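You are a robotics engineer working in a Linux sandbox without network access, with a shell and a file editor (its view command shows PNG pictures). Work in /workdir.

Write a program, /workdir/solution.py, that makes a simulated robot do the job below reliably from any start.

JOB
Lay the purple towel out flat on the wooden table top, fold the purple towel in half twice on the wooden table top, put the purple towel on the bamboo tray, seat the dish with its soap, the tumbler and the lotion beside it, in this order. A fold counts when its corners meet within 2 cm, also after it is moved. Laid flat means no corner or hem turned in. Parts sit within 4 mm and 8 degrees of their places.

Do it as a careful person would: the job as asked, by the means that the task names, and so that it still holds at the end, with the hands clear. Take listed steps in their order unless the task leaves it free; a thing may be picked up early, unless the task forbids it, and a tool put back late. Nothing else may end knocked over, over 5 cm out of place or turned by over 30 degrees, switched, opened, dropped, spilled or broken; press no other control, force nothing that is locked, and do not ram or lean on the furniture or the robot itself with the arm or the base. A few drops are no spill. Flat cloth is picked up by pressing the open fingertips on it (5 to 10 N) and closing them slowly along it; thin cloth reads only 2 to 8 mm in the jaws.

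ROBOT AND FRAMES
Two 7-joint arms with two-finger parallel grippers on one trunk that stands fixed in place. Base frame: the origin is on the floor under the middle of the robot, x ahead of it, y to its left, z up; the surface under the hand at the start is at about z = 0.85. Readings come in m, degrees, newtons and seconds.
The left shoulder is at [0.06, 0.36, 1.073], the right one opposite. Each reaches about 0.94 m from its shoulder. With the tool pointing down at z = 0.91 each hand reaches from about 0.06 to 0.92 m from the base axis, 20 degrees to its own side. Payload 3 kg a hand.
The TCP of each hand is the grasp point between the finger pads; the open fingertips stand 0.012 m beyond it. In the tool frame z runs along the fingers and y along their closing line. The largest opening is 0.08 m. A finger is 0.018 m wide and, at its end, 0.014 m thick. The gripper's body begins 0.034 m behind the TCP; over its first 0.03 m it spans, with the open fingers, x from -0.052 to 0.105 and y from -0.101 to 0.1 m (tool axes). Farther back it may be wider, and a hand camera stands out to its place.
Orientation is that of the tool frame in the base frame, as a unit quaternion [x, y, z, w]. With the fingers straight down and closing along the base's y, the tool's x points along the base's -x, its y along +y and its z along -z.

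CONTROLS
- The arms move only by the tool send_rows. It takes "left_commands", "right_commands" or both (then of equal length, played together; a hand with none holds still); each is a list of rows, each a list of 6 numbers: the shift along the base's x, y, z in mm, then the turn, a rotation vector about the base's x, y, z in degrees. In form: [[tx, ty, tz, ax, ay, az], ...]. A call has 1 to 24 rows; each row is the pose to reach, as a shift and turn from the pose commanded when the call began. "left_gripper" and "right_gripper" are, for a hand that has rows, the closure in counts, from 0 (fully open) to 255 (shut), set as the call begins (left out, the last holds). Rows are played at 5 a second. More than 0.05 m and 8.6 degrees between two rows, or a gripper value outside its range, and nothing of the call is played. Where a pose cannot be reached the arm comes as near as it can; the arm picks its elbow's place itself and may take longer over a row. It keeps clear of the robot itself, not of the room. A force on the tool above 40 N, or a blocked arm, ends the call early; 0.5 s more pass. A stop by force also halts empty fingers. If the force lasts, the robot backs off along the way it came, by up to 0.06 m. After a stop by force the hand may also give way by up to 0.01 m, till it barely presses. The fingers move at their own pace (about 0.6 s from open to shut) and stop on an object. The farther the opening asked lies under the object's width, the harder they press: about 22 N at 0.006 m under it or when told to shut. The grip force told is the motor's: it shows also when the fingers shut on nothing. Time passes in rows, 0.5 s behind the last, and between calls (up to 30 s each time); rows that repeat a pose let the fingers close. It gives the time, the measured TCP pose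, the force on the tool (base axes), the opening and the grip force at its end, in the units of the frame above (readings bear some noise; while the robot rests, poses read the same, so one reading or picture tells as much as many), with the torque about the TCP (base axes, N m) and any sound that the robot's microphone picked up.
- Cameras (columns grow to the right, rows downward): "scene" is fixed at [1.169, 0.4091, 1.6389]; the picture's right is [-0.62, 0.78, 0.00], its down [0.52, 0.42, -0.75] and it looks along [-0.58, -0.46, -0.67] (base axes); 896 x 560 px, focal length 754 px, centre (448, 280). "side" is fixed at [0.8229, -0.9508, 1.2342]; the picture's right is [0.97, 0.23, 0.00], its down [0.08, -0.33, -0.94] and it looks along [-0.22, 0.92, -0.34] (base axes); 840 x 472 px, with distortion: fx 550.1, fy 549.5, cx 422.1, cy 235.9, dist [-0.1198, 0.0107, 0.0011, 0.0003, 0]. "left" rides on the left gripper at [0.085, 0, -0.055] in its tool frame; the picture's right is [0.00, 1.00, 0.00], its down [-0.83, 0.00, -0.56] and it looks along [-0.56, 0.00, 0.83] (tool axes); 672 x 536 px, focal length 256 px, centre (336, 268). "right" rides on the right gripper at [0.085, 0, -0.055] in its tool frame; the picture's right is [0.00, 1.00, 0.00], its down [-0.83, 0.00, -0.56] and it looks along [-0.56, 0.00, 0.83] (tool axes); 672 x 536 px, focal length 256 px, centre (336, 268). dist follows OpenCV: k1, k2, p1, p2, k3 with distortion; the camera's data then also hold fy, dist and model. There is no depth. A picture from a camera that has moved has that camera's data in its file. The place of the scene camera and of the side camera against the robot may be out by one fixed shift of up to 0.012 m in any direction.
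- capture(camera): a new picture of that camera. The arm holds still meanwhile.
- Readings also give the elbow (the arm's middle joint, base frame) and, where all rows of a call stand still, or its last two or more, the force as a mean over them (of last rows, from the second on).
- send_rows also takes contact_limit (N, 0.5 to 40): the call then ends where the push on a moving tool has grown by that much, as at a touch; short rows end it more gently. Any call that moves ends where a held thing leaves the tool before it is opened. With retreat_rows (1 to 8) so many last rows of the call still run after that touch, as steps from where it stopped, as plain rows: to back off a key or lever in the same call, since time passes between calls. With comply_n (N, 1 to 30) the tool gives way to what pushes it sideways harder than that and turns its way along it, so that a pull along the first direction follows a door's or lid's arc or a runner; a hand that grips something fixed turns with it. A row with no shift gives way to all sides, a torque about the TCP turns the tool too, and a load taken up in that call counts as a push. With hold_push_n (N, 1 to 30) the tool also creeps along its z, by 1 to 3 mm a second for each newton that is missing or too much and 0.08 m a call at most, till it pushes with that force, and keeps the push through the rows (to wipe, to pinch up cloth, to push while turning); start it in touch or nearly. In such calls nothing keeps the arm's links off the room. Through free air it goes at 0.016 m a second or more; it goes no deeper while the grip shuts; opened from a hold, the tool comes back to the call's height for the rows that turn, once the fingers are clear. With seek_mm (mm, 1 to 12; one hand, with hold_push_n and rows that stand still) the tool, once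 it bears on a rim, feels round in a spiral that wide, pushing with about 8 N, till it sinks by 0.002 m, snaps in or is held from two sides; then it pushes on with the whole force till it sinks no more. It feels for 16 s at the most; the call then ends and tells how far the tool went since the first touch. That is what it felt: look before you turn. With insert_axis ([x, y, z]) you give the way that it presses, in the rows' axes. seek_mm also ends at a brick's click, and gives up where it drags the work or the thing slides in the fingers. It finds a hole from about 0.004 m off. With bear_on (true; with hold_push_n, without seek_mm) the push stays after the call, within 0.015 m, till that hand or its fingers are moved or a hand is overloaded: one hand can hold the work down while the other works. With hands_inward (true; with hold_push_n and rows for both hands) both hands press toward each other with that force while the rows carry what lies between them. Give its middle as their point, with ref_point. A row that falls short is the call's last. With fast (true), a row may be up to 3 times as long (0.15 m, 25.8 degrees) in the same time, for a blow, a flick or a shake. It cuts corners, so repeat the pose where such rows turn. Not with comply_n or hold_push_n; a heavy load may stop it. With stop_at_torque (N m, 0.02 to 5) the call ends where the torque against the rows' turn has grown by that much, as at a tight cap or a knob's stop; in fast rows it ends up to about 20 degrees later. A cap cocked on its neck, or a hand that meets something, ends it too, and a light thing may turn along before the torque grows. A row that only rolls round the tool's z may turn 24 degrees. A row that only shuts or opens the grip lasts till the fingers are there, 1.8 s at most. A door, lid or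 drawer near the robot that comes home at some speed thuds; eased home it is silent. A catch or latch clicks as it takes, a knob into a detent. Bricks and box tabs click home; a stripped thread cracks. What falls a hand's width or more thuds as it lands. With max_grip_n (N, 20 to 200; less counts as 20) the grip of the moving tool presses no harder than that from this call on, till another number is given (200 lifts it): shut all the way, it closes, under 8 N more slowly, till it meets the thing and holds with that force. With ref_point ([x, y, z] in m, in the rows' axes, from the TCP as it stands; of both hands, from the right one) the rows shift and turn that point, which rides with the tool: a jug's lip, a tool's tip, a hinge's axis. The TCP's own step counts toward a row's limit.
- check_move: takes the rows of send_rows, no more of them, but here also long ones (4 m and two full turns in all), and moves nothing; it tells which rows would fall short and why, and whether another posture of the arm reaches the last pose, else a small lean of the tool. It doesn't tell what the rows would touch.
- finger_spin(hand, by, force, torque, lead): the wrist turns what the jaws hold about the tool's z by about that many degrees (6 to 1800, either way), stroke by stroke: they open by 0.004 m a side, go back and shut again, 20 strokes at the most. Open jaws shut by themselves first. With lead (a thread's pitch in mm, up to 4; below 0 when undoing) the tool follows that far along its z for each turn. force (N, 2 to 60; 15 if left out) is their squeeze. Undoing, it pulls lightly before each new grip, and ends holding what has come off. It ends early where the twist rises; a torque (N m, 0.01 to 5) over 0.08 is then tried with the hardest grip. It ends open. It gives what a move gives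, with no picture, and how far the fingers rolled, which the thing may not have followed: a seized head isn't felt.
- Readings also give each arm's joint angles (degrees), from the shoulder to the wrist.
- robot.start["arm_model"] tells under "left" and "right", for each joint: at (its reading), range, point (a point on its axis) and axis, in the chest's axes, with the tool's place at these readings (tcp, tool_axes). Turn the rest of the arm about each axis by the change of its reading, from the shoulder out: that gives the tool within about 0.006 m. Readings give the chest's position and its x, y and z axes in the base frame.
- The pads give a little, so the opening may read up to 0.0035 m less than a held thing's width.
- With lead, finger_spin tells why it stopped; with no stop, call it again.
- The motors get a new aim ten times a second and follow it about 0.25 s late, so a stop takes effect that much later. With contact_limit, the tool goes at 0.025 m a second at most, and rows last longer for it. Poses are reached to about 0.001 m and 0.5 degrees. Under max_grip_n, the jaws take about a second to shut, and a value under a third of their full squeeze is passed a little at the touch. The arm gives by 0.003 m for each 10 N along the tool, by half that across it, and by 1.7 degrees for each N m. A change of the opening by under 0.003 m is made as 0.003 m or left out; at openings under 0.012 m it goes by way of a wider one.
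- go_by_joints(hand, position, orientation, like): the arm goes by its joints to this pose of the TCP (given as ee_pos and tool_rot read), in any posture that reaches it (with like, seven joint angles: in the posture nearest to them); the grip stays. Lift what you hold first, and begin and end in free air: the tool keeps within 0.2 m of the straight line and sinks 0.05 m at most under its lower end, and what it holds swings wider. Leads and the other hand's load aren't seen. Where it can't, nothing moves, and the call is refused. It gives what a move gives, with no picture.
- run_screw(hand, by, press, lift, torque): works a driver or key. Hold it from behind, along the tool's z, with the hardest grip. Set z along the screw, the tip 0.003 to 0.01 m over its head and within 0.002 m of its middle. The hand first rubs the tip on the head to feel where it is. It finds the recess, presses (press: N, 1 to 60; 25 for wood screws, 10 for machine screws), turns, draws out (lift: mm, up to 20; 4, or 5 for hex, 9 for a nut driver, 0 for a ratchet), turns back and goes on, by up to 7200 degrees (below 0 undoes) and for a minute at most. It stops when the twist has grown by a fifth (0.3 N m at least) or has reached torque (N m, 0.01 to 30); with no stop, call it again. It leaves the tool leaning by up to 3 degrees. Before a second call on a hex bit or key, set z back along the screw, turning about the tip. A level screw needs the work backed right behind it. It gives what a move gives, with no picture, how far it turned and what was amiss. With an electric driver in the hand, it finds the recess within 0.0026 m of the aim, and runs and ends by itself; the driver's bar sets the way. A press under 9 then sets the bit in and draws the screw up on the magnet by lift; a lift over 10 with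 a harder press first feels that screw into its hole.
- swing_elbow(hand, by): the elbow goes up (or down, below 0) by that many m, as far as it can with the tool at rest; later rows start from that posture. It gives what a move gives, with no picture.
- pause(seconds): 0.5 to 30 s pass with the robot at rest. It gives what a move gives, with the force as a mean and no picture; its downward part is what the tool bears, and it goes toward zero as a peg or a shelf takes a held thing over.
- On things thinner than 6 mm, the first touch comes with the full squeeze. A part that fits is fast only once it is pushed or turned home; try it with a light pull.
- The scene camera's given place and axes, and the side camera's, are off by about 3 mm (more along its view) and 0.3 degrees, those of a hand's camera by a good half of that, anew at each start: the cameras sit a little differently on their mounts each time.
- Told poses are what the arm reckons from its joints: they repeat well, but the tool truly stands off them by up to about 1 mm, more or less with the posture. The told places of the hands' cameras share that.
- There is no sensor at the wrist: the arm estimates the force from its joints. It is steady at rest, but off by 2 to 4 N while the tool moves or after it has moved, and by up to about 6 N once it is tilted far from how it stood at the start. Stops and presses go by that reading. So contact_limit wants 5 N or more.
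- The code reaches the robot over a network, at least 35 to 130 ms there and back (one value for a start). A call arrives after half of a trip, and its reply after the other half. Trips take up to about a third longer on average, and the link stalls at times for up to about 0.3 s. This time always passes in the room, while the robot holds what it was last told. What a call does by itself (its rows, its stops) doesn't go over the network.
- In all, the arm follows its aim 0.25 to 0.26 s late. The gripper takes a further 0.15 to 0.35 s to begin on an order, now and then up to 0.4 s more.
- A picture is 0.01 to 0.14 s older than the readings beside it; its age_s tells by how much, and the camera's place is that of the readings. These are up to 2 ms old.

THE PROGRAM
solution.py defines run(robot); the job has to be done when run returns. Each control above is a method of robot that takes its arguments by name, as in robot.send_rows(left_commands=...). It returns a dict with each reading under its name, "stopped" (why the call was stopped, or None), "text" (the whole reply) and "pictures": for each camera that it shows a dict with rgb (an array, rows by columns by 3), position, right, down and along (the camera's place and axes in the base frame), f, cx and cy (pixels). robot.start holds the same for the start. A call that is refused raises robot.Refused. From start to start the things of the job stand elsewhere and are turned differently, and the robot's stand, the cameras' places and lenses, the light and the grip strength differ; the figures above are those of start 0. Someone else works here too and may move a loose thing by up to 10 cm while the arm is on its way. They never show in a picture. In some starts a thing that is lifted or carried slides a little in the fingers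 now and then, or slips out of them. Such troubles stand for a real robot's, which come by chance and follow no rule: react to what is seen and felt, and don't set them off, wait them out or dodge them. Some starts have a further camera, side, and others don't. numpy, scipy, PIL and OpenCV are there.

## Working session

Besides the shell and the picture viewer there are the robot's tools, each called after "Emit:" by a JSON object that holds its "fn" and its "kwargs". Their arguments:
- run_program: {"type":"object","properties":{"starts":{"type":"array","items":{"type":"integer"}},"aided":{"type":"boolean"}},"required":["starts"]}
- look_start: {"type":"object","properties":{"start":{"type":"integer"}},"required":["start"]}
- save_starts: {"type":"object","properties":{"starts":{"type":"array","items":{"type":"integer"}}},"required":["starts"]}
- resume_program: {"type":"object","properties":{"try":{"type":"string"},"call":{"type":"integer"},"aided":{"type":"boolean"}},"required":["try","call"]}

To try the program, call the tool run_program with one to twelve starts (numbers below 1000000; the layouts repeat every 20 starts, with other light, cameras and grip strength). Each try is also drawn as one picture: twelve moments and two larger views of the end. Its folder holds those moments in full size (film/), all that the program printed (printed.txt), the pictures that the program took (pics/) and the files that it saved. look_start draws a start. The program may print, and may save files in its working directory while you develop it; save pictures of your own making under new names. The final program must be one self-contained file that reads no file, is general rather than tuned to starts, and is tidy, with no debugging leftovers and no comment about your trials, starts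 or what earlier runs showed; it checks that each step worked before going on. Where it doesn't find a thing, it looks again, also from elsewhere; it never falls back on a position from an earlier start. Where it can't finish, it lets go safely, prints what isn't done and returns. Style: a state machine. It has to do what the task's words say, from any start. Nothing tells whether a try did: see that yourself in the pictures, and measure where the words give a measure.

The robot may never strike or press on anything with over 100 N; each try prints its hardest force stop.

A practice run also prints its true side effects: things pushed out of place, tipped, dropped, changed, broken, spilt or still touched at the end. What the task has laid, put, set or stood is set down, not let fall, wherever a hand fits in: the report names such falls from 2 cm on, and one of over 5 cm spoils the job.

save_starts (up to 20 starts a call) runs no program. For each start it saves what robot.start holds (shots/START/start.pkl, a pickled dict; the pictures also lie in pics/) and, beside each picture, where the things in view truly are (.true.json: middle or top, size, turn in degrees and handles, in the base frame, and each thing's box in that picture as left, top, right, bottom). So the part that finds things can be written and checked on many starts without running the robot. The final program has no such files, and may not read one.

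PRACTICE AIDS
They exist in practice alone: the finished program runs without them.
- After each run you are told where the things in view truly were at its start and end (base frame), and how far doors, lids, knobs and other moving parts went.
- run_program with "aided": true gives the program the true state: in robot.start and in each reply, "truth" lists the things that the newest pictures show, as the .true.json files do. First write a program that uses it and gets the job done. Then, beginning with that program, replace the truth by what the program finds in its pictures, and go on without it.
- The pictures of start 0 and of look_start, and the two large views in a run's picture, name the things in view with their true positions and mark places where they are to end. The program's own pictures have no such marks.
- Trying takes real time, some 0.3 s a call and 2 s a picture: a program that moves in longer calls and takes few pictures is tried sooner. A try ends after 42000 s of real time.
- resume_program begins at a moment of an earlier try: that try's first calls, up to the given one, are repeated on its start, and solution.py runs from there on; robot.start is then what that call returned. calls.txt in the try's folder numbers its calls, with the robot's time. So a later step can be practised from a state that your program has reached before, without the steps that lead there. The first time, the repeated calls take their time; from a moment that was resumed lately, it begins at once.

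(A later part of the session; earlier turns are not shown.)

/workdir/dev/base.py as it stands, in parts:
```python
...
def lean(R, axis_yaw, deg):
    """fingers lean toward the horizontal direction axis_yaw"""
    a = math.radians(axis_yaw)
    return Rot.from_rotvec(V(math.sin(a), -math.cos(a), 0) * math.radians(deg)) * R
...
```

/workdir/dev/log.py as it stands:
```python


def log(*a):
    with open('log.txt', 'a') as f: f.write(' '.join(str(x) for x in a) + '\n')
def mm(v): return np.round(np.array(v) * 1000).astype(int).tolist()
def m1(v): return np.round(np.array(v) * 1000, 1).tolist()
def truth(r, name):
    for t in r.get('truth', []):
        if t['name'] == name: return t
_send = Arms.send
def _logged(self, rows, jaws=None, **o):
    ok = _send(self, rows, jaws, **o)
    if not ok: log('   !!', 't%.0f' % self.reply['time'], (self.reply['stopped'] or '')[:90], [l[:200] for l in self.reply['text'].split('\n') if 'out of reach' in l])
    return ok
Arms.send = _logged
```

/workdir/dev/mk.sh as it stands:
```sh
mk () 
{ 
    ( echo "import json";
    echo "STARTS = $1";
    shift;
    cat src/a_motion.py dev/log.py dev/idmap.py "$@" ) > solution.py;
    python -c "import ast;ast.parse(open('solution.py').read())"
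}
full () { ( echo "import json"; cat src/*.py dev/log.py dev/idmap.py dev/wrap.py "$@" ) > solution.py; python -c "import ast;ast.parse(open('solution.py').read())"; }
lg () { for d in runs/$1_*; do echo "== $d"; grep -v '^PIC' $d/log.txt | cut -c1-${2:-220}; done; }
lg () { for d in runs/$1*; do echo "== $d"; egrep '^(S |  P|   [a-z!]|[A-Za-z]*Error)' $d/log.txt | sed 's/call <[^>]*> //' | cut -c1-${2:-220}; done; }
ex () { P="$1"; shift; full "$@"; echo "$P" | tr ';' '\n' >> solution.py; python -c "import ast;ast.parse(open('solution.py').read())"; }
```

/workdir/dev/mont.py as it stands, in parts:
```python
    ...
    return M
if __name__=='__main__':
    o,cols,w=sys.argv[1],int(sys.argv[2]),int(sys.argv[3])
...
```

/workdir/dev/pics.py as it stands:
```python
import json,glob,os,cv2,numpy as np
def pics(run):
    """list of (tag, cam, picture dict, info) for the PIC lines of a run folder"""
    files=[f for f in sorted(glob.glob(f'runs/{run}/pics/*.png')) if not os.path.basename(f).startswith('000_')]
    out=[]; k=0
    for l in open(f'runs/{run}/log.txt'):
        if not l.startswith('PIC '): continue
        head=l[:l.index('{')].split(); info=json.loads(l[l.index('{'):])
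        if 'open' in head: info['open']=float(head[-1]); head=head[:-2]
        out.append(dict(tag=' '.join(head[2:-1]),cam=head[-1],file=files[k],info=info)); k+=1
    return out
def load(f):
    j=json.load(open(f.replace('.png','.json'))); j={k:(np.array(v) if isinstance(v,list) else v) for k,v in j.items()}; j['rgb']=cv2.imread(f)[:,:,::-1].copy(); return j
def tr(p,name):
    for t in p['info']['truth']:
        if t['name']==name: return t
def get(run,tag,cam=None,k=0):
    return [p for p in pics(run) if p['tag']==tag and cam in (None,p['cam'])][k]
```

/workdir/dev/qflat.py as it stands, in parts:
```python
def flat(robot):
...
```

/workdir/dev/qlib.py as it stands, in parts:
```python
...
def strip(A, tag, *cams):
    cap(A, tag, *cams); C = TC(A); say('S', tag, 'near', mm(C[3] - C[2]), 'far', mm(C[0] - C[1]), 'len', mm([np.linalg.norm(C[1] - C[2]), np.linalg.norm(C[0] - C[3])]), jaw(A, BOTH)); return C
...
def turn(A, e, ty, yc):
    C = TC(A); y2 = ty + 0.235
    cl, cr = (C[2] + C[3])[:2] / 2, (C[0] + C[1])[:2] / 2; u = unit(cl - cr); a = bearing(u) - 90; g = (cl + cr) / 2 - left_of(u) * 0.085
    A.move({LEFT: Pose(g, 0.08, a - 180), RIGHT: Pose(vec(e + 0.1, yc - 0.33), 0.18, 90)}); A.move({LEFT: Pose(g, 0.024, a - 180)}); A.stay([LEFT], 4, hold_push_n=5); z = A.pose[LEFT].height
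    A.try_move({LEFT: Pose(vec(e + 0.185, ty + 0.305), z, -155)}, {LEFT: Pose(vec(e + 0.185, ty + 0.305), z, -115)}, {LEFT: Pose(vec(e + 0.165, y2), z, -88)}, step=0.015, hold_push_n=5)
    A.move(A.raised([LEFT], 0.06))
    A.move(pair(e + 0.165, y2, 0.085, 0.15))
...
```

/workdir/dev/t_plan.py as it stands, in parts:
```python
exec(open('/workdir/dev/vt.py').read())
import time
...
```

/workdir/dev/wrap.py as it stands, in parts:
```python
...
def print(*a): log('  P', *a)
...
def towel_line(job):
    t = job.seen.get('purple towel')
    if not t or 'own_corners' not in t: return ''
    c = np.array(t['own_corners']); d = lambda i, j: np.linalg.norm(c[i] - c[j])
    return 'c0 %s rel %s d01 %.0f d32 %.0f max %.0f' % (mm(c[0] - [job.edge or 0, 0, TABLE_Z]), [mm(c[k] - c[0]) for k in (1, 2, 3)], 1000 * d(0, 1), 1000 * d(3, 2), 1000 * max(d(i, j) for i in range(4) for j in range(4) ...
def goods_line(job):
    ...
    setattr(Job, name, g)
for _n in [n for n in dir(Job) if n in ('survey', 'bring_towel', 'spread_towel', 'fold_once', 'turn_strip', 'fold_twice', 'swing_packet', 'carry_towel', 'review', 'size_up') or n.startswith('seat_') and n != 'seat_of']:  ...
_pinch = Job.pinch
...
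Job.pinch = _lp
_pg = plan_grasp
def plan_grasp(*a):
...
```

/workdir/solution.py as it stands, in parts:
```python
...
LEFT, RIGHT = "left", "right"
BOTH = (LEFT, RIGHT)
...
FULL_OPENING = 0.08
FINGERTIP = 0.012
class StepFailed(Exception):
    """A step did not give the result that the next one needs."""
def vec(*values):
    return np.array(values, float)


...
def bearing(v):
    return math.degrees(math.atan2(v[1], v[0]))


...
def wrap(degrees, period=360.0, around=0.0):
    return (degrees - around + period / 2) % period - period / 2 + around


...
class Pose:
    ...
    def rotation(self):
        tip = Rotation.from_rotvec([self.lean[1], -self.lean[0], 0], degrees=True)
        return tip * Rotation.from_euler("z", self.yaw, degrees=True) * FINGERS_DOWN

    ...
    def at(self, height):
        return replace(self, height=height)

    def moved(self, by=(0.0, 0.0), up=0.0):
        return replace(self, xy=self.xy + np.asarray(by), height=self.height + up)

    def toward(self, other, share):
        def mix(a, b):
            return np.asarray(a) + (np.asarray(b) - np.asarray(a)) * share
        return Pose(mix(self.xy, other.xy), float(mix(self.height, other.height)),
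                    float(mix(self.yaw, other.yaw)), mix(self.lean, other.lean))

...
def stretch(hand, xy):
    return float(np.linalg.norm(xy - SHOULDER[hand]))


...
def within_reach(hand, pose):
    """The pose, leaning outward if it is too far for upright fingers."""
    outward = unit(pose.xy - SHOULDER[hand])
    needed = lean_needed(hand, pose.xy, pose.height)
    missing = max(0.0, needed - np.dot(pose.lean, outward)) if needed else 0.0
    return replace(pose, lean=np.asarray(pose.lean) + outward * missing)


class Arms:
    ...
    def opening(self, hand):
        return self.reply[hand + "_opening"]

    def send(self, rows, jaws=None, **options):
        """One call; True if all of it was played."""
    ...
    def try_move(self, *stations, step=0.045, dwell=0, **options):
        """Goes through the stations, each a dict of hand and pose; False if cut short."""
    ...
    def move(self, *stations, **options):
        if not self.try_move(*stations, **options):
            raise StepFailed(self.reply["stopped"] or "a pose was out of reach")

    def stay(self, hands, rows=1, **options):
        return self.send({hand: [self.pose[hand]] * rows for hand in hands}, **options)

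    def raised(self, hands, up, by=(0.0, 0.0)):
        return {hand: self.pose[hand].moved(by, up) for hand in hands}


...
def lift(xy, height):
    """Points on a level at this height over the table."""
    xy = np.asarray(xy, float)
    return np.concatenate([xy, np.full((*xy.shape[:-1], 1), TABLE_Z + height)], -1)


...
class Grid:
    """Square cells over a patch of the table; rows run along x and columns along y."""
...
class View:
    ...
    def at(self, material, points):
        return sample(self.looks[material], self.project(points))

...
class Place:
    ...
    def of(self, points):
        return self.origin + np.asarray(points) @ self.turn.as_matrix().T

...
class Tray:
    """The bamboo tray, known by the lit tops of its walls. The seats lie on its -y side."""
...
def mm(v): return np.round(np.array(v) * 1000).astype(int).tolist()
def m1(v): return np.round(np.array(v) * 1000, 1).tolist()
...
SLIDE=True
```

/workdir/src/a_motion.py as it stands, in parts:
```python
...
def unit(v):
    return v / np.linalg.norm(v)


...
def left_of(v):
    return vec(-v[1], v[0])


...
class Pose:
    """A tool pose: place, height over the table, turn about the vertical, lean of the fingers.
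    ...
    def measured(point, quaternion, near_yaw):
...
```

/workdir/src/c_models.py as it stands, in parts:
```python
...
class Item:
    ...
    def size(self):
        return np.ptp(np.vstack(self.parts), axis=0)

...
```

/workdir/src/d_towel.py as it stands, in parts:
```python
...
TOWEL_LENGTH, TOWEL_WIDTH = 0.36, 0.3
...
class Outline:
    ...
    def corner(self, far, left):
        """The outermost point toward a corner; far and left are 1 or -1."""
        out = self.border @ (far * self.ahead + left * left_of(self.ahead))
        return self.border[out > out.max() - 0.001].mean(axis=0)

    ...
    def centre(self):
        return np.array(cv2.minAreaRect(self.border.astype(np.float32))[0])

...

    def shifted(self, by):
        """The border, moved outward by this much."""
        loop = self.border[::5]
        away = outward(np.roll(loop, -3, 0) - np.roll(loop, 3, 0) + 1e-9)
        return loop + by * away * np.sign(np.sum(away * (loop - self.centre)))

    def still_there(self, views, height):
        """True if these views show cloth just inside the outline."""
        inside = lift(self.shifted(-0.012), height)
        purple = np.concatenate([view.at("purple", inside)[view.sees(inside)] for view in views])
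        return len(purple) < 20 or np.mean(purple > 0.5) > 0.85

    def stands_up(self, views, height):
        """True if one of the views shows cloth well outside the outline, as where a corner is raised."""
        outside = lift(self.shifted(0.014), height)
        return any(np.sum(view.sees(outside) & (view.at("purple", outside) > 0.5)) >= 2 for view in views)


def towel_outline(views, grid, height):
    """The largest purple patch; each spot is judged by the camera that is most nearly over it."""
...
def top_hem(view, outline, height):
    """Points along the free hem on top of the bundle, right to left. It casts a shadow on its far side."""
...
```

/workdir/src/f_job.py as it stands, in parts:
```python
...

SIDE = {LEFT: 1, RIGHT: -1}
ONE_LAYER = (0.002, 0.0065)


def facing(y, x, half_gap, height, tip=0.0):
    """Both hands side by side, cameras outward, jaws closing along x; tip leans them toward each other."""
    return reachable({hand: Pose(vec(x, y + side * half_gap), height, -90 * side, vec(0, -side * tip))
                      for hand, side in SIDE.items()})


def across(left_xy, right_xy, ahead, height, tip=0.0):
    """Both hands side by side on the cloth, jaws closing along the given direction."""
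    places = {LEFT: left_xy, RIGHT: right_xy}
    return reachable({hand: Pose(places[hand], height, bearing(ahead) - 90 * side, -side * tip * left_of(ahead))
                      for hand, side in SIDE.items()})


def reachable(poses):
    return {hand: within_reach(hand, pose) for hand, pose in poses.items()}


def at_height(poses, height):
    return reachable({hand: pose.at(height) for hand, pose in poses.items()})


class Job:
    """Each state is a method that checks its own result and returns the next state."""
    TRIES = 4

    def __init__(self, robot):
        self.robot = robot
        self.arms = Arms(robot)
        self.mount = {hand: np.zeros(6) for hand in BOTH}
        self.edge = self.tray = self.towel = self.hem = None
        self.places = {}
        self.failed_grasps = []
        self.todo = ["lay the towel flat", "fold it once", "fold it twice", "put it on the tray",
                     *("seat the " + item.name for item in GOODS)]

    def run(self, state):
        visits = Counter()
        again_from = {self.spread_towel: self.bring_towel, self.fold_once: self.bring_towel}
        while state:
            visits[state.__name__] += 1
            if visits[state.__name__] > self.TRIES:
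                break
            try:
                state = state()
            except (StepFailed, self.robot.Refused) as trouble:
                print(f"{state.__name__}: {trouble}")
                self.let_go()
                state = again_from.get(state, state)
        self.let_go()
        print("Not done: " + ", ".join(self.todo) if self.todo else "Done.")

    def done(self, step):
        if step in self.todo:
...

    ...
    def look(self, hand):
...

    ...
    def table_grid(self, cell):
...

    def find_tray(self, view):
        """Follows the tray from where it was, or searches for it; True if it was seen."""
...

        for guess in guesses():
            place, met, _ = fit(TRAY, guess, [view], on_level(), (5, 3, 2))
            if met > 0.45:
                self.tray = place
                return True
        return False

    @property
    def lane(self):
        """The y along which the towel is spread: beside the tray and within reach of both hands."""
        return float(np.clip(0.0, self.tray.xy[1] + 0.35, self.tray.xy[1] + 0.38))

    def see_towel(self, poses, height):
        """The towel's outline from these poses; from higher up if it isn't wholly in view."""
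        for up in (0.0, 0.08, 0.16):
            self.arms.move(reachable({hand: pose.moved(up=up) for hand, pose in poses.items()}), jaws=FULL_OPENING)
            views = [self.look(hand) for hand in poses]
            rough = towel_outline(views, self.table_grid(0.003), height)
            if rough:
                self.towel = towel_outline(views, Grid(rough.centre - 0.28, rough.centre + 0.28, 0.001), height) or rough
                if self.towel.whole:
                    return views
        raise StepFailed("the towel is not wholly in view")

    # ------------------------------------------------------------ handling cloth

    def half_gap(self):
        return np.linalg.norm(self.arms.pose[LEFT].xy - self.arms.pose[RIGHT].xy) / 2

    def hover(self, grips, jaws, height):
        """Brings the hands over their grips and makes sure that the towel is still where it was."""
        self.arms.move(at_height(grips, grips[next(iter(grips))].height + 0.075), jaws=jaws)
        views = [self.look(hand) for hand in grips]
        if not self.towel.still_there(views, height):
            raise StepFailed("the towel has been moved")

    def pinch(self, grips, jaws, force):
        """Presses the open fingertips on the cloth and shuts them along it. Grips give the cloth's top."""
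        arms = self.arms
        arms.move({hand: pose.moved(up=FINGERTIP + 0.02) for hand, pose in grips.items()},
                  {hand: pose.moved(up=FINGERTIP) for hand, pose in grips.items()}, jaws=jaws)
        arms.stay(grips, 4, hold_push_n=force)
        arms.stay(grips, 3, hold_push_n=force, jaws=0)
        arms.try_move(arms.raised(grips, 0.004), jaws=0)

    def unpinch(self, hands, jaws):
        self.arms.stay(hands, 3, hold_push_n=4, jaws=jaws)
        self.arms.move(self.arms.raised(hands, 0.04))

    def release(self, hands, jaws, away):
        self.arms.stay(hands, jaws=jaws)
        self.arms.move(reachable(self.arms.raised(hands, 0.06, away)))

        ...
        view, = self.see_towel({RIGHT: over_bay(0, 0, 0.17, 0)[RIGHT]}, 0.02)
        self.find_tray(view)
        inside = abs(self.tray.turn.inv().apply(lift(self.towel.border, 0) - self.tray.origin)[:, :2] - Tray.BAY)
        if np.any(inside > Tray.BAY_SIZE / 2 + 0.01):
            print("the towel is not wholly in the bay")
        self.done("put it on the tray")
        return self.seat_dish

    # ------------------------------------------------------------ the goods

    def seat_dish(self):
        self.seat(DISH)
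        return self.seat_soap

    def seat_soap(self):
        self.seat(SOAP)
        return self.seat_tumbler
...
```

```bash
cd /workdir; source dev/mk.sh; lg 024; cat dev/mont.py; cat > dev/sheet.py <<'EOF'
"""python dev/sheet.py RUN 'tag cam [x y w h]' ... -> /tmp/s.png"""
import sys; sys.path.insert(0,'/workdir/dev')
from pics import *
def sheet(run,specs,cols=3,size=(400,300),out='/tmp/s.png'):
    ims=[]
    for sp in specs:
        w=sp.split(); r=run
        if '@' in w[0]: w[0],r=w[0].split('@')
        k=0
        if '#' in w[0]: w[0],k=w[0].split('#'); k=int(k)
        im=cv2.imread(get(r,w[0],w[1],k)['file'])
        if len(w)>2: x,y,a,b=map(int,w[2:]); im=im[y:y+b,x:x+a]
        s=min(size[0]/im.shape[1],size[1]/im.shape[0]); im=cv2.resize(im,None,fx=s,fy=s,interpolation=cv2.INTER_AREA if s<1 else cv2.INTER_CUBIC)
        c=np.zeros((size[1],size[0],3),np.uint8); c[:im.shape[0],:im.shape[1]]=im[:size[1],:size[0]]
        cv2.putText(c,' '.join(sp.split()[:2]),(4,14),0,.45,(0,255,255),1); ims.append(c)
    while len(ims)%cols: ims.append(np.zeros_like(ims[0]))
    cv2.imwrite(out,np.vstack([np.hstack(ims[i:i+cols]) for i in range(0,len(ims),cols)]))
if __name__=='__main__': sheet(sys.argv[1],sys.argv[2:])
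EOF
python dev/sheet.py 024_start13 'under side' 'under left' 'ramp left' 'shut left' 'top left' 'down right' 'open right' 'done right' 'done side'
```

```text
== runs/024_start13
S before t68 [79.8, 79.8] c0 [325, -59, 8] rel [[-6, 6, -5], [-300, 18, -5], [-294, 13, 2]] d01 10 d32 10 max 301
S overhang t73 [79.8, 79.8] c0 [278, -57, 8] rel [[-6, 6, -5], [-299, 10, -10], [-294, 5, -1]] d01 10 d32 11 max 299
S under t79 [79.8, 79.8] c0 [278, -57, 8] rel [[-6, 6, -5], [-299, 10, -10], [-294, 5, -1]] d01 10 d32 11 max 299
S ramp t80 [79.8, 79.8] c0 [278, -57, 8] rel [[-6, 6, -5], [-297, 11, 12], [-289, 6, 16]] d01 10 d32 10 max 297
S shut t82 [5.5, 5.5] c0 [275, -60, 8] rel [[-6, 6, -5], [-292, 13, 14], [-288, 11, 17]] d01 10 d32 5 max 293
S top t85 [5.5, 5.2] c0 [275, -60, 8] rel [[-6, 6, -5], [-152, 13, 150], [-148, 11, 147]] d01 10 d32 5 max 214
S down t88 [5.5, 5.2] c0 [280, -59, 9] rel [[-6, 5, -6], [-27, 9, 39], [-24, 8, 35]] d01 10 d32 5 max 50
S open t90 [39.7, 40.3] c0 [280, -60, 8] rel [[-6, 6, -5], [-17, 10, 40], [-10, 7, 30]] d01 10 d32 13 max 46
S done t92 [39.7, 40.3] c0 [280, -60, 8] rel [[-6, 6, -5], [-3, 6, 17], [2, 4, 6]] d01 10 d32 12 max 22
import sys,cv2,numpy as np
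def mont(ims,cols,w=None,labels=None):
    out=[]
    for k,im in enumerate(ims):
        if isinstance(im,str): im=cv2.imread(im)
        if im is None: im=np.zeros((100,100,3),np.uint8)
        if im.ndim==2: im=cv2.cvtColor(im,cv2.COLOR_GRAY2BGR)
        if w: im=cv2.resize(im,(w,int(im.shape[0]*w/im.shape[1])),interpolation=cv2.INTER_AREA if w<im.shape[1] else cv2.INTER_CUBIC)
        im=im.copy()
        if labels: 
            cv2.putText(im,str(labels[k]),(4,18),0,0.55,(0,0,0),3);cv2.putText(im,str(labels[k]),(4,18),0,0.55,(0,255,255),1)
        out.append(im)
    H=max(i.shape[0] for i in out);W=max(i.shape[1] for i in out)
    rows=(len(out)+cols-1)//cols
    M=np.zeros((H*rows,W*cols,3),np.uint8)
    for k,im in enumerate(out):
        M[k//cols*H:k//cols*H+im.shape[0],k%cols*W:k%cols*W+im.shape[1]]=im
    return M
if __name__=='__main__':
    o,cols,w=sys.argv[1],int(sys.argv[2]),int(sys.argv[3])
    fs=sys.argv[4:]
    cv2.imwrite(o,mont(fs,cols,w,['/'.join(f.split('/')[-3::2]) for f in fs]))Traceback (most recent call last):
  File "/workdir/dev/sheet.py", line 18, in <module>
    if __name__=='__main__': sheet(sys.argv[1],sys.argv[2:])
                             ~~~~~^^^^^^^^^^^^^^^^^^^^^^^^^^
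  File "/workdir/dev/sheet.py", line 11, in sheet
    im=cv2.imread(get(r,w[0],w[1],k)['file'])
                  ~~~^^^^^^^^^^^^^^^
  File "/workdir/dev/pics.py", line 18, in get
    return [p for p in pics(run) if p['tag']==tag and cam in (None,p['cam'])][k]
                       ~~~~^^^^^
  File "/workdir/dev/pics.py", line 9, in pics
    if 'open' in head: info['open']=float(head[-1]); head=head[:-2]
                                    ~~~~~^^^^^^^^^^
ValueError: could not convert string to float: 'side'
```

View /tmp/s.png

```text
The path /tmp/s.png does not exist. Please provide a valid path.
```

```bash
cd /workdir; sed -i "s/if 'open' in head:/if len(head)>4 and head[-2]=='open':/" dev/pics.py
python dev/sheet.py 024_start13 'under side' 'under left' 'ramp left' 'shut left' 'top left' 'down right' 'open right' 'done right' 'done side'
```

```text
(no output)
```

View /tmp/s.png

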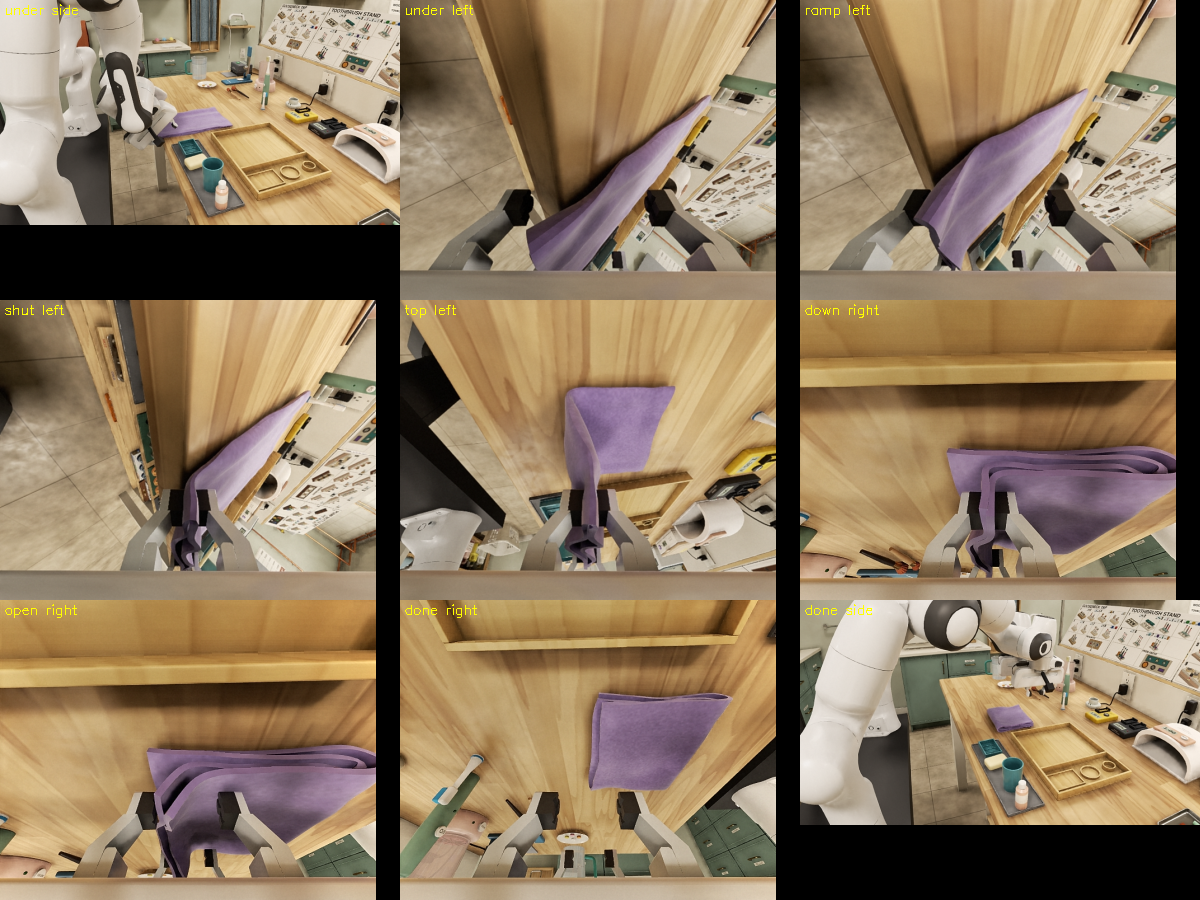

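```bash
cd /workdir; cat > /tmp/a.py <<'EOF'
exec(open('/workdir/dev/vt.py').read())
for s in (0,1,2,4,6,8,10,12,13,15,17,19):
    ps=[p for p in pics(f'023_start{s}') if p['tag']=='spread_towel'][:2]
    t=[tr(p,'purple towel') for p in ps]; t=[x for x in t if x][0]; c=np.array(t['own_corners'])
    al=unit(c[2,:2]-c[1,:2]); ah=-left_of(al); out=[]
    for p in ps:
        k=2 if p['cam']=='left' else 1; d=np.array(p['info']['tcp'][:2])-c[k,:2]
        P=Pose.measured(p['info']['tcp'],p['info']['q'],0)
        out.append(f"{p['cam']} ahead {d@ah*1000:.0f} along {d@al*1000:.0f} lean {np.round(P.lean)}")
    l=[x for x in open(f'runs/023_start{s}/log.txt') if 'pinch' in x][0]
    print(s,out,l.strip())
EOF
python /tmp/a.py; python dev/sheet.py 023_start6 'bring_towel#1 left 136 100 400 300' 'spread_towel left 136 150 400 300' 'spread_towel right 136 150 400 300' 'spread_towel@023_start10 left 136 150 400 300' 'spread_towel@023_start1 left 136 150 400 300' 'spread_towel#1@023_start0 right'
```

```text
0 ['left ahead -27 along -21 lean [-0.  0.]', 'right ahead -21 along 25 lean [-0. -0.]'] pinch 0.03 [4.4, 4.0]
1 ['left ahead -28 along -23 lean [ 0. -0.]', 'right ahead -24 along 20 lean [-0. -0.]'] pinch 0.03 [4.4, 4.4]
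2 ['left ahead -26 along -21 lean [ 0. -0.]', 'right ahead -23 along 22 lean [-0.  0.]'] pinch 0.03 [4.7, 4.3]
4 ['left ahead -26 along -20 lean [-0. -0.]', 'right ahead -21 along 26 lean [-0. -0.]'] pinch 0.03 [4.3, 4.1]
6 ['left ahead -27 along -22 lean [-0. -0.]', 'right ahead -24 along 23 lean [0. 0.]'] pinch 0.03 [7.5, 3.9]
8 ['left ahead -25 along -20 lean [ 0. -0.]', 'right ahead -22 along 21 lean [0. 0.]'] pinch 0.03 [4.1, 4.8]
10 ['left ahead -24 along -21 lean [ 0. -0.]', 'right ahead -20 along 22 lean [-0. -0.]'] pinch 0.03 [0.5, 4.3]
12 ['left ahead -26 along -18 lean [0. 0.]', 'right ahead -22 along 22 lean [-0.  0.]'] pinch 0.03 [3.8, 3.8]
13 ['left ahead -29 along -18 lean [-0.  0.]', 'right ahead -26 along 25 lean [-0. -0.]'] pinch 0.03 [4.6, 4.3]
15 ['left ahead -26 along -15 lean [ 0. -0.]', 'right ahead -21 along 24 lean [-0. -0.]'] pinch 0.03 [4.1, 3.5]
17 ['left ahead -26 along -22 lean [ 0. -0.]', 'right ahead -24 along 19 lean [0. 0.]'] pinch 0.03 [4.2, 4.2]
19 ['left ahead -25 along -20 lean [-0. -0.]', 'right ahead -19 along 23 lean [-0. -0.]'] pinch 0.03 [4.1, 3.4]
```

View /tmp/s.png

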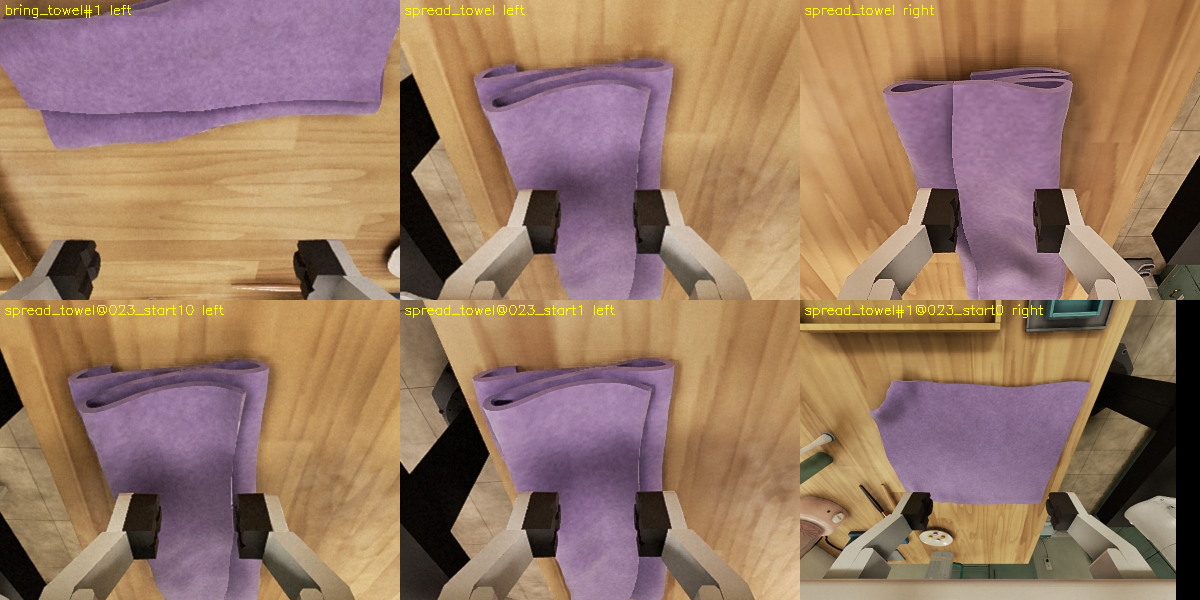

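```bash
cd /workdir; cp src/f_job.py dev/f_job_ridge.py.txt; python - <<'EOF'
p='src/f_job.py'; s=open(p).read()
head=s[:s.index('SIDE = {LEFT')]
head+='''SIDE = {LEFT: 1, RIGHT: -1}
LAYER = 0.005
EMPTY_JAWS, ONE_PINCHED_LAYER = 0.0015, 0.0054
OVERHANG, BITE = 0.022, 0.017
TOE_IN = 8


def reachable(poses):
    return {hand: within_reach(hand, pose) for hand, pose in poses.items()}


def at_height(poses, height):
    return reachable({hand: pose.at(height) for hand, pose in poses.items()})


def abreast(places, height, ahead=vec(1, 0), lean=0, toe_in=0):
    """The hands side by side, cameras outward, jaws closing along the way ahead."""
    return reachable({hand: Pose(xy, height, bearing(ahead) - 90 * SIDE[hand],
                                 lean * ahead - SIDE[hand] * toe_in * left_of(ahead))
                      for hand, xy in places.items()})


def pair(x, y, half_gap):
    return {hand: vec(x, y + side * half_gap) for hand, side in SIDE.items()}


def scooping(hand, xy, height, opening):
    """The leaning pose in which the tip of the lower finger is at this place."""
    pose = Pose(xy, height, -90 * SIDE[hand], vec(45, -SIDE[hand] * TOE_IN))
    tip = pose.rotation.apply([0, -SIDE[hand] * opening / 2, FINGERTIP])
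    return pose.moved(-tip[:2], -tip[2])


'''
mid=s[s.index('class Job:'):s.index('    def see_towel(self')]
mid=mid.replace("        again_from = {self.spread_towel: self.bring_towel, self.fold_once: self.bring_towel}\n",
"""        with_cloth = (self.bring_towel, self.spread_towel, self.check_flat, self.smooth_towel, self.turn_over,
                      self.fold_once, self.turn_strip, self.fold_twice, self.swing_packet, self.carry_towel)
""").replace("state = again_from.get(state, state)","state = self.size_up if state in with_cloth else state")
mid=mid.replace("        self.places = {}\n","        self.smoothed = False\n        self.places = {}\n")
towel='''    def see_towel(self, poses, height):
        """The towel's outline from these poses; from higher up if it isn't wholly in view."""
        for up in (0.0, 0.08, 0.16):
            self.arms.move(reachable({hand: pose.moved(up=up) for hand, pose in poses.items()}), jaws=FULL_OPENING)
            views = [self.look(hand) for hand in poses]
            rough = towel_outline(views, self.table_grid(0.003), height)
            if rough:
                close = Grid(rough.centre - 0.28, rough.centre + 0.28, 0.001)
                self.towel = towel_outline(views, close, height) or rough
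                if self.towel.whole:
                    return views
        raise StepFailed("the towel is not wholly in view")

    def see_from_both_sides(self, x, y, layers):
        return self.see_towel(abreast(pair(self.edge + x, y, 0.09), 0.2 - 0.015 * layers), layers * LAYER)

    # ------------------------------------------------------------ handling cloth

    def half_gap(self):
        return np.linalg.norm(self.arms.pose[LEFT].xy - self.arms.pose[RIGHT].xy) / 2

    def hover(self, poses, jaws, height):
        """Brings the hands over these poses and makes sure that the towel is still where it was."""
        self.arms.move(reachable({hand: pose.moved(up=0.075) for hand, pose in poses.items()}), jaws=jaws)
        if not self.towel.still_there([self.look(hand) for hand in poses], height):
            raise StepFailed("the towel has been moved")

    def touch_down(self, poses, jaws, force):
        """Presses the fingertips on the cloth, whose top the poses give."""
        self.arms.move({hand: pose.moved(up=FINGERTIP + 0.02) for hand, pose in poses.items()},
                       {hand: pose.moved(up=FINGERTIP) for hand, pose in poses.items()}, jaws=jaws)
        self.arms.stay(poses, 4, hold_push_n=force)

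    def pinch(self, poses, jaws, force):
        self.touch_down(poses, jaws, force)
        self.arms.stay(poses, 3, hold_push_n=force, jaws=0)
        self.arms.try_move(self.arms.raised(poses, 0.004), jaws=0)

    def pinch_top_layer(self, poses, jaws):
        """Pinches with both hands till each holds one layer. A layer under it is shed by gripping higher."""
        arms = self.arms
        self.pinch(poses, jaws, 5)
        for attempt in range(1, 7):
            empty = [hand for hand in BOTH if arms.opening(hand) < EMPTY_JAWS]
            thick = [hand for hand in BOTH if arms.opening(hand) > ONE_PINCHED_LAYER]
            if empty:
                self.pinch({hand: poses[hand] for hand in empty}, jaws + 0.002 * attempt, 6)
            elif thick:
                arms.stay(thick, jaws=0.026)
                arms.move(arms.raised(thick, 0.004))
                arms.stay(thick, jaws=0)
            else:
                return
        raise StepFailed("the hem's corners could not be pinched alone")

    def slide(self, starts, way, jaws):
        """Moves the cloth over the table under the fingertips."""
        arms = self.arms
        self.touch_down(starts, jaws, 5)
        level = [reachable({hand: pose.at(arms.pose[hand].height) for hand, pose in station.items()})
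                 for station in way]
        arms.try_move(*level, step=0.016, hold_push_n=5)
        arms.move(reachable(arms.raised(starts, 0.05)))

    def draw_hem_to(self, x, layers):
        """Slides the towel by its near corners until its near hem lies along this x."""
        hem = self.towel.near_hem()
        spots = {hand: vec(max(xy[0], x, self.edge - 0.01) + 0.06, xy[1]) for hand, xy in hem.items()}
        starts = abreast(spots, layers * LAYER, toe_in=TOE_IN)
        self.hover(starts, 0.03, layers * LAYER)
        self.slide(starts, [{hand: pose.moved((x - hem[hand][0], 0)) for hand, pose in starts.items()}], 0.03)

    def scoop_near_hem(self, layers):
        """Lets the near hem stand out over the table's edge and grips its corners by their faces."""
        arms = self.arms
        for _ in range(4):
            hem = self.towel.near_hem()
            if all(-0.003 < self.edge - xy[0] - OVERHANG < 0.008 for xy in hem.values()):
                break
            self.draw_hem_to(self.edge - OVERHANG - 0.002, layers)
            self.see_from_both_sides(0.12, self.towel.centre[1], layers)
        else:
            raise StepFailed("the hem could not be brought over the table's edge")

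        def blades(under_hem, height, opening=FULL_OPENING):
            return {hand: scooping(hand, vec(min(xy[0] + under_hem, self.edge - 0.005), xy[1]), height, opening)
                    for hand, xy in hem.items()}

        arms.move(blades(-0.018, 0.05), blades(-0.014, -0.03), jaws=FULL_OPENING)
        arms.move(blades(BITE, -0.03), blades(BITE, 0.004), step=0.012)
        wide, shut = blades(BITE, 0.004), blades(BITE, 0.004, 0.01)
        arms.send({hand: [wide[hand].toward(shut[hand], share) for share in (0.1, 0.4, 0.7, 1, 1, 1)]
                   for hand in BOTH}, jaws=0)
        if min(arms.opening(hand) for hand in BOTH) < EMPTY_JAWS * layers:
            arms.send({hand: [shut[hand].toward(wide[hand], share) for share in (0.4, 0.7, 1)] for hand in BOTH},
                      jaws=FULL_OPENING)
            arms.move(blades(-0.018, 0), blades(-0.018, 0.05))
            raise StepFailed("the hem was not caught")

    def check_held(self):
        if min(self.arms.opening(hand) for hand in BOTH) < 0.001:
            raise StepFailed("the towel slipped out of a hand")

    def let_hem_down(self, ahead):
        """Opens the jaws and strokes the upright hem flat."""
        arms = self.arms
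        arms.stay(BOTH, jaws=0.04)
        arms.move(reachable(arms.raised(BOTH, 0.003, 0.04 * ahead)), step=0.02)
        arms.move(reachable(arms.raised(BOTH, 0.06, 0.005 * ahead)))

    def fold_over(self, length, layers):
        """Takes the near hem, draws the towel within easy reach and lays that hem on the far one."""
        arms, edge, half = self.arms, self.edge, length / 2
        self.scoop_near_hem(layers)
        corners = self.towel.corners
        near = (corners[0] + corners[3]) / 2
        beside = {hand: xy[1] - near[1] for hand, xy in self.towel.near_hem().items()}

        def holding(middle, height, ahead=vec(1, 0), lean=0):
            places = {hand: middle + offset * left_of(ahead) for hand, offset in beside.items()}
            return abreast(places, height, ahead, lean, TOE_IN)

        arms.move(holding(vec(edge + 0.01, near[1]), 0.075, lean=30), holding(vec(edge + 0.02, near[1]), half + 0.02),
                  holding(vec(edge + 0.06, near[1]), half), step=0.02)
        self.check_held()
        ahead_of_hands = Grid(vec(edge + 0.11, near[1] - 0.22), vec(edge + 0.4, near[1] + 0.22), 0.001)
        lying = towel_outline([self.look(hand) for hand in BOTH], ahead_of_hands, layers * LAYER)
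        if not lying:
            raise StepFailed("the far hem is not in view")
        right, left = lying.corners[1:3]
        far, ahead = (right + left) / 2, -left_of(unit(left - right))
        low = FINGERTIP + 0.002 + 0.012 * layers
        arms.move(holding(far - 0.07 * ahead, low + 0.047, ahead), holding(far - 0.024 * ahead, low, ahead), step=0.015)
        self.let_hem_down(ahead)
        self.see_from_both_sides(far[0] - edge - half / 2, far[1], 2 * layers)

    def lay_out(self):
        """Lets the held towel hang beyond the table's edge and draws it onto the top."""
        arms, gap = self.arms, self.half_gap()

        def holding(x, height):
            return abreast(pair(self.edge + x, self.lane, gap), height)

        arms.move(reachable(arms.raised(BOTH, 0.14)), holding(0.06, 0.37), holding(-0.04, 0.37), step=0.035)
        arms.move(holding(-0.04, 0.31), step=0.03, dwell=1)
        self.check_held()
        end = holding(0.35, 0.022)
        for hand, pose in end.items():
            roll = math.radians(abs(pose.lean[0]))
            end[hand] = pose.at(max(pose.height, 0.012 + 0.102 * math.sin(roll) - 0.034 * math.cos(roll)))
        arms.try_move(holding(0.06, 0.28), end, step=0.03)

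    # ------------------------------------------------------------ the towel

    def size_up(self):
        """Looks at what has become of the towel and picks the step that fits its shape."""
        y = np.clip(self.towel.centre[1] if self.towel else self.lane, self.lane - 0.1, self.lane + 0.12)
        self.see_from_both_sides(0.16, y, 1)
        if "fold it twice" not in self.todo and self.towel.measures(TOWEL_WIDTH / 2, TOWEL_LENGTH / 2, 0.04, True):
            return self.swing_packet
        if "fold it once" not in self.todo and self.towel.measures(TOWEL_LENGTH / 2, TOWEL_WIDTH, 0.03, True):
            return self.turn_strip if self.towel.size[0] < self.towel.size[1] else self.fold_twice
        return self.check_flat if self.towel.area > 0.7 * TOWEL_LENGTH * TOWEL_WIDTH else self.bring_towel

    def see_bundle(self):
        """The free hem on top of the bundle, from its right corner to its left."""
        middle = self.towel.centre if self.towel else vec(self.edge + 0.15, self.lane + 0.2)
        self.arms.move({RIGHT: Pose(vec(self.edge + 0.11, min(self.lane, middle[1]) - 0.22), 0.18, 90)})
        for _ in range(2):
            back = max(0.0, self.towel.size[0] / 2 - 0.07) if self.towel else 0.0
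            view, = self.see_towel({LEFT: Pose(middle + [0.04 - back, 0], 0.17)}, 0.02)
            if np.linalg.norm(self.towel.centre - middle) < 0.04:
                break
            middle = self.towel.centre
        hem = top_hem(view, self.towel, 0.024)
        return self.towel.corners[1:3] if hem is None else hem[[0, -1]]

    def bring_towel(self):
        """Slides the bundle within reach of both hands."""
        right, left = self.hem = self.see_bundle()
        if stretch(RIGHT, right) > 0.77 or stretch(LEFT, left) > 0.77:
            ahead = -left_of(unit(left - right))
            start = {LEFT: Pose((right + left) / 2 - 0.025 * ahead, 0.025, bearing(ahead))}
            self.hover(start, 0.04, 0.02)
            self.slide(reachable(start), [{LEFT: Pose(vec(self.edge + 0.12, self.lane + 0.05), 0)}], 0.04)
            self.towel = replace(self.towel, border=self.towel.border - start[LEFT].xy + self.arms.pose[LEFT].xy)
            self.hem = self.see_bundle()
        return self.spread_towel

    def spread_towel(self):
        """Takes the top hem by its corners and lays the towel out."""
        arms = self.arms
        right, left = self.hem
        along = unit(left - right)
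        ahead = -left_of(along)
        spots = {LEFT: left - 0.024 * along - 0.029 * ahead, RIGHT: right + 0.022 * along - 0.023 * ahead}
        grips = abreast(spots, 0.016, ahead)
        self.hover(grips, 0.03, 0.016)
        self.pinch_top_layer(grips, 0.03)
        self.lay_out()
        low = [hand for hand in BOTH if arms.pose[hand].height < 0.025 and abs(arms.pose[hand].lean[0]) < 12]
        if low:
            arms.stay(low, 3, hold_push_n=4)
            arms.stay(low, 3, hold_push_n=4, jaws=0.032)
        arms.stay(BOTH, jaws=0.035)
        arms.move(reachable(arms.raised(BOTH, 0.06, (-0.02, 0))))
        self.smoothed = False
        return self.check_flat

    def check_flat(self):
        """Flat means full size, all of it on the table, and the same corners seen from both sides."""
        views = self.see_from_both_sides(0.18, self.lane, 1)
        towel = self.towel
        full = towel.area > 0.91 * TOWEL_LENGTH * TOWEL_WIDTH and towel.measures(TOWEL_LENGTH, TOWEL_WIDTH, 0.025)
        if full and towel.corners[:, 0].min() > self.edge and not towel.stands_up(views, LAYER):
            self.done("lay the towel flat")
            return self.fold_once
        return self.turn_over if self.smoothed else self.smooth_towel

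    def smooth_towel(self):
        """Drawing the towel back pulls out rucks at its far corners."""
        self.draw_hem_to(self.edge + 0.008, 1)
        self.smoothed = True
        return self.check_flat

    def turn_over(self):
        """Lays the towel out anew, held by its near hem."""
        self.scoop_near_hem(1)
        self.lay_out()
        self.let_hem_down(vec(1, 0))
        self.smoothed = False
        return self.check_flat

    def fold_once(self):
        self.fold_over(TOWEL_LENGTH, 1)
        if not self.towel.measures(TOWEL_LENGTH / 2, TOWEL_WIDTH, 0.02):
            raise StepFailed("the first fold is not even")
        self.done("fold it once")
        return self.turn_strip

    @property
    def near_lane(self):
        return self.tray.xy[1] + 0.305

    def turn_strip(self):
        """Turns the strip so that one of its ends stands out over the table's edge."""
        edge, y = self.edge, self.near_lane
        start = {LEFT: Pose(self.towel.centre, 2 * LAYER, bearing(self.towel.ahead) - 90)}
        self.arms.move({**at_height(start, 0.085), RIGHT: Pose(vec(edge + 0.11, self.lane - 0.33), 0.18, 90)})
        self.hover(start, FULL_OPENING, 2 * LAYER)
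        pivot, end = vec(edge + 0.195, y + 0.07), vec(edge + TOWEL_WIDTH / 2 - OVERHANG, y)
        way = [Pose(pivot, 0, -115), Pose(pivot, 0, -155), Pose(end + [0.04, 0], 0, -182), Pose(end, 0, -182)]
        self.slide(start, [{LEFT: pose} for pose in way], FULL_OPENING)
        self.see_from_both_sides(0.12, y, 2)
        if not self.towel.measures(TOWEL_WIDTH, TOWEL_LENGTH / 2, 0.035):
            raise StepFailed("the strip did not turn")
        return self.fold_twice

    def fold_twice(self):
        self.fold_over(TOWEL_WIDTH, 2)
        if not self.towel.measures(TOWEL_WIDTH / 2, TOWEL_LENGTH / 2, 0.025):
            raise StepFailed("the second fold is not even")
        self.done("fold it twice")
        return self.swing_packet

    def swing_packet(self):
        """Turns the packet so that its fold points at the tray."""
        edge, y = self.edge, self.near_lane
        start = {RIGHT: Pose(self.towel.centre, 4 * LAYER + 0.004, bearing(self.towel.ahead) - 72)}
        self.arms.move({LEFT: Pose(vec(edge + 0.16, y + 0.28), 0.17, -90), RIGHT: start[RIGHT].at(0.12).toward(self.arms.pose[RIGHT], 0.6)})
        self.hover(start, FULL_OPENING, 3 * LAYER)
        way = [Pose(vec(edge + 0.16, y + 0.01), 0, -37), Pose(vec(edge + 0.2, y - 0.025), 0, 36)]
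        self.slide(start, [{RIGHT: pose} for pose in way], FULL_OPENING)
        return self.carry_towel

    def carry_towel(self):
        """Pinches all layers near the fold and draws the packet over the tray's wall."""
        arms = self.arms
        self.see_towel({RIGHT: Pose(vec(self.edge + 0.22, self.near_lane - 0.04), 0.15, 20)}, 3 * LAYER)
        towel = self.towel
        onward = -left_of(towel.ahead)
        grip = {RIGHT: Pose(towel.centre + 0.02 * onward, 0.022, bearing(towel.ahead))}
        self.hover(grip, FULL_OPENING, 3 * LAYER)
        self.pinch(reachable(grip), FULL_OPENING, 10)
        if arms.opening(RIGHT) < 0.012:
            arms.stay([RIGHT], 3, hold_push_n=4, jaws=FULL_OPENING)
            raise StepFailed("not all layers were caught")

        def over_bay(x, y, height, yaw):
            return reachable({RIGHT: Pose(self.tray.of([*(Tray.BAY + [x, y]), 0])[:2], height, self.tray.yaw + yaw)})

        arms.move(reachable({RIGHT: grip[RIGHT].moved(0.03 * onward).at(0.065)}), over_bay(-0.035, 0.11, 0.07, 12),
                  over_bay(-0.012, 0.05, 0.065, 4), over_bay(0, -0.02, 0.052, 0), over_bay(0, -0.02, 0.04, 0),
                  step=0.015)
        arms.stay([RIGHT], jaws=FULL_OPENING)
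        arms.move(reachable(arms.raised([RIGHT], 0.06)))
        view, = self.see_towel(over_bay(0, 0, 0.17, 0), 4 * LAYER)
        self.find_tray(view)
        inside = abs(self.tray.turn.inv().apply(lift(self.towel.border, 0) - self.tray.origin)[:, :2] - Tray.BAY)
        if np.any(inside > Tray.BAY_SIZE / 2 + 0.01):
            print("the towel is not wholly in the bay")
        self.done("put it on the tray")
        return self.seat_dish

'''
tail=s[s.index('    # ------------------------------------------------------------ the goods'):]
open(p,'w').write(head+mid+towel+tail)
p='src/d_towel.py'; s=open(p).read()
s=s.replace('''    def shifted(self, by):''','''    @property
    def sides(self):
        """The lengths of the right, far, left and near sides."""
        return np.linalg.norm(self.corners - np.roll(self.corners, -1, 0), axis=1)

    def measures(self, depth, width, tolerance, either_way=False):
        """True if the sides that run ahead have this depth and the others this width."""
        fits = np.all(abs(self.sides - [depth, width] * 2) < tolerance)
        return bool(fits) or either_way and self.measures(width, depth, tolerance)

    def near_hem(self):
        """For each hand, the point of the near hem just inside its corner."""
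        ys = {RIGHT: self.corners[0, 1] + 0.022, LEFT: self.corners[3, 1] - 0.024}
        return {hand: vec(self.border[abs(self.border[:, 1] - y) < 0.005, 0].min(), y) for hand, y in ys.items()}

    def shifted(self, by):''')
open(p,'w').write(s)
p='dev/wrap.py'; s=open(p).read()
s=s.replace("'review', 'size_up')","'review', 'size_up', 'check_flat', 'smooth_towel', 'turn_over')")
s=s.replace("""1000 * max(d(i, j) for i in range(4) for j in range(4)))""","""1000 * max(d(i, j) for i in range(4) for j in range(4))) + ' xy %.0f' % (1000 * max(np.linalg.norm((c[i] - c[j])[:2]) for i in range(4) for j in range(4))) + (' sides %s' % mm(job.towel.sides) if job.towel else '')""")
s=s.replace("_pg = plan_grasp","""def _after(name, f):
    g = getattr(Job, name)
    def h(self, *a, **k):
        try: return g(self, *a, **k)
        finally: log('   ' + name, f(self))
    setattr(Job, name, h)
_ops = lambda j: [m1(j.arms.opening(h)) for h in BOTH]
_after('pinch_top_layer', _ops)
_after('scoop_near_hem', lambda j: '%s hem %s %s' % (_ops(j), [mm(xy[0] - j.edge) for xy in j.towel.near_hem().values()], towel_line(j)))
_after('draw_hem_to', lambda j: [mm(xy[0] - j.edge) for xy in j.towel.near_hem().values()])
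_after('let_hem_down', towel_line)
_pg = plan_grasp""")
open(p,'w').write(s)
EOF
source dev/mk.sh; full; python - <<'EOF'
import re
src=open('/workdir/solution.py').read()
g={}; exec(compile(src,'s','exec'),g); print('loads')
import ast,builtins
t=ast.parse(src)
names={n.id for n in ast.walk(t) if isinstance(n,ast.Name) and isinstance(n.ctx,ast.Load)}
bound={n.id for n in ast.walk(t) if isinstance(n,ast.Name) and isinstance(n.ctx,ast.Store)}|{a.arg for n in ast.walk(t) if isinstance(n,ast.arguments) for a in n.args+n.kwonlyargs+[x for x in (n.vararg,n.kwarg) if x]}|{n.name for n in ast.walk(t) if isinstance(n,(ast.FunctionDef,ast.ClassDef,ast.ExceptHandler))}
print('undefined',names-bound-set(g)-set(dir(builtins)))
attrs={n.attr for n in ast.walk(t) if isinstance(n,ast.Attribute) and isinstance(n.value,ast.Name) and n.value.id=='self' and isinstance(n.ctx,ast.Load)}
known={n.attr for n in ast.walk(t) if isinstance(n,ast.Attribute) and isinstance(n.ctx,ast.Store)}|bound
print('attrs',attrs-known)
EOF
```

```text
loads
undefined set()
attrs set()
```

```bash
cd /workdir; python - <<'EOF'
p='src/f_job.py'; s=open(p).read()
s=s.replace("2 * LAYER, bearing(self.towel.ahead) - 90)}","2 * LAYER, bearing(self.towel.ahead))}")
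s=s.replace("way = [Pose(pivot, 0, -115), Pose(pivot, 0, -155), Pose(end + [0.04, 0], 0, -182), Pose(end, 0, -182)]","way = [Pose(pivot, 0, -25), Pose(pivot, 0, -65), Pose(end + [0.04, 0], 0, -92), Pose(end, 0, -92)]")
s=s.replace("bearing(self.towel.ahead) - 72)}","bearing(self.towel.ahead))}")
s=s.replace("RIGHT: start[RIGHT].at(0.12).toward(self.arms.pose[RIGHT], 0.6)})","**at_height(start, 0.1)})")
s=s.replace("way = [Pose(vec(edge + 0.16, y + 0.01), 0, -37), Pose(vec(edge + 0.2, y - 0.025), 0, 36)]","way = [Pose(vec(edge + 0.16, y + 0.015), 0, 35), Pose(vec(edge + 0.18, y + 0.005), 0, 80),\n               Pose(vec(edge + 0.2, y - 0.025), 0, 108)]")
s=s.replace("        return self.carry_towel\n","        self.swung = True\n        return self.carry_towel\n")
s=s.replace("            return self.swing_packet\n","            return self.carry_towel if self.swung else self.swing_packet\n")
s=s.replace("        self.smoothed = False\n        self.places","        self.smoothed = self.swung = False\n        self.places")
s=s.replace("max(pose.height, 0.012 + 0.102","max(pose.height, 0.016 + 0.102")
open(p,'w').write(s)
EOF
source dev/mk.sh; full
```

```text
(no output)
```

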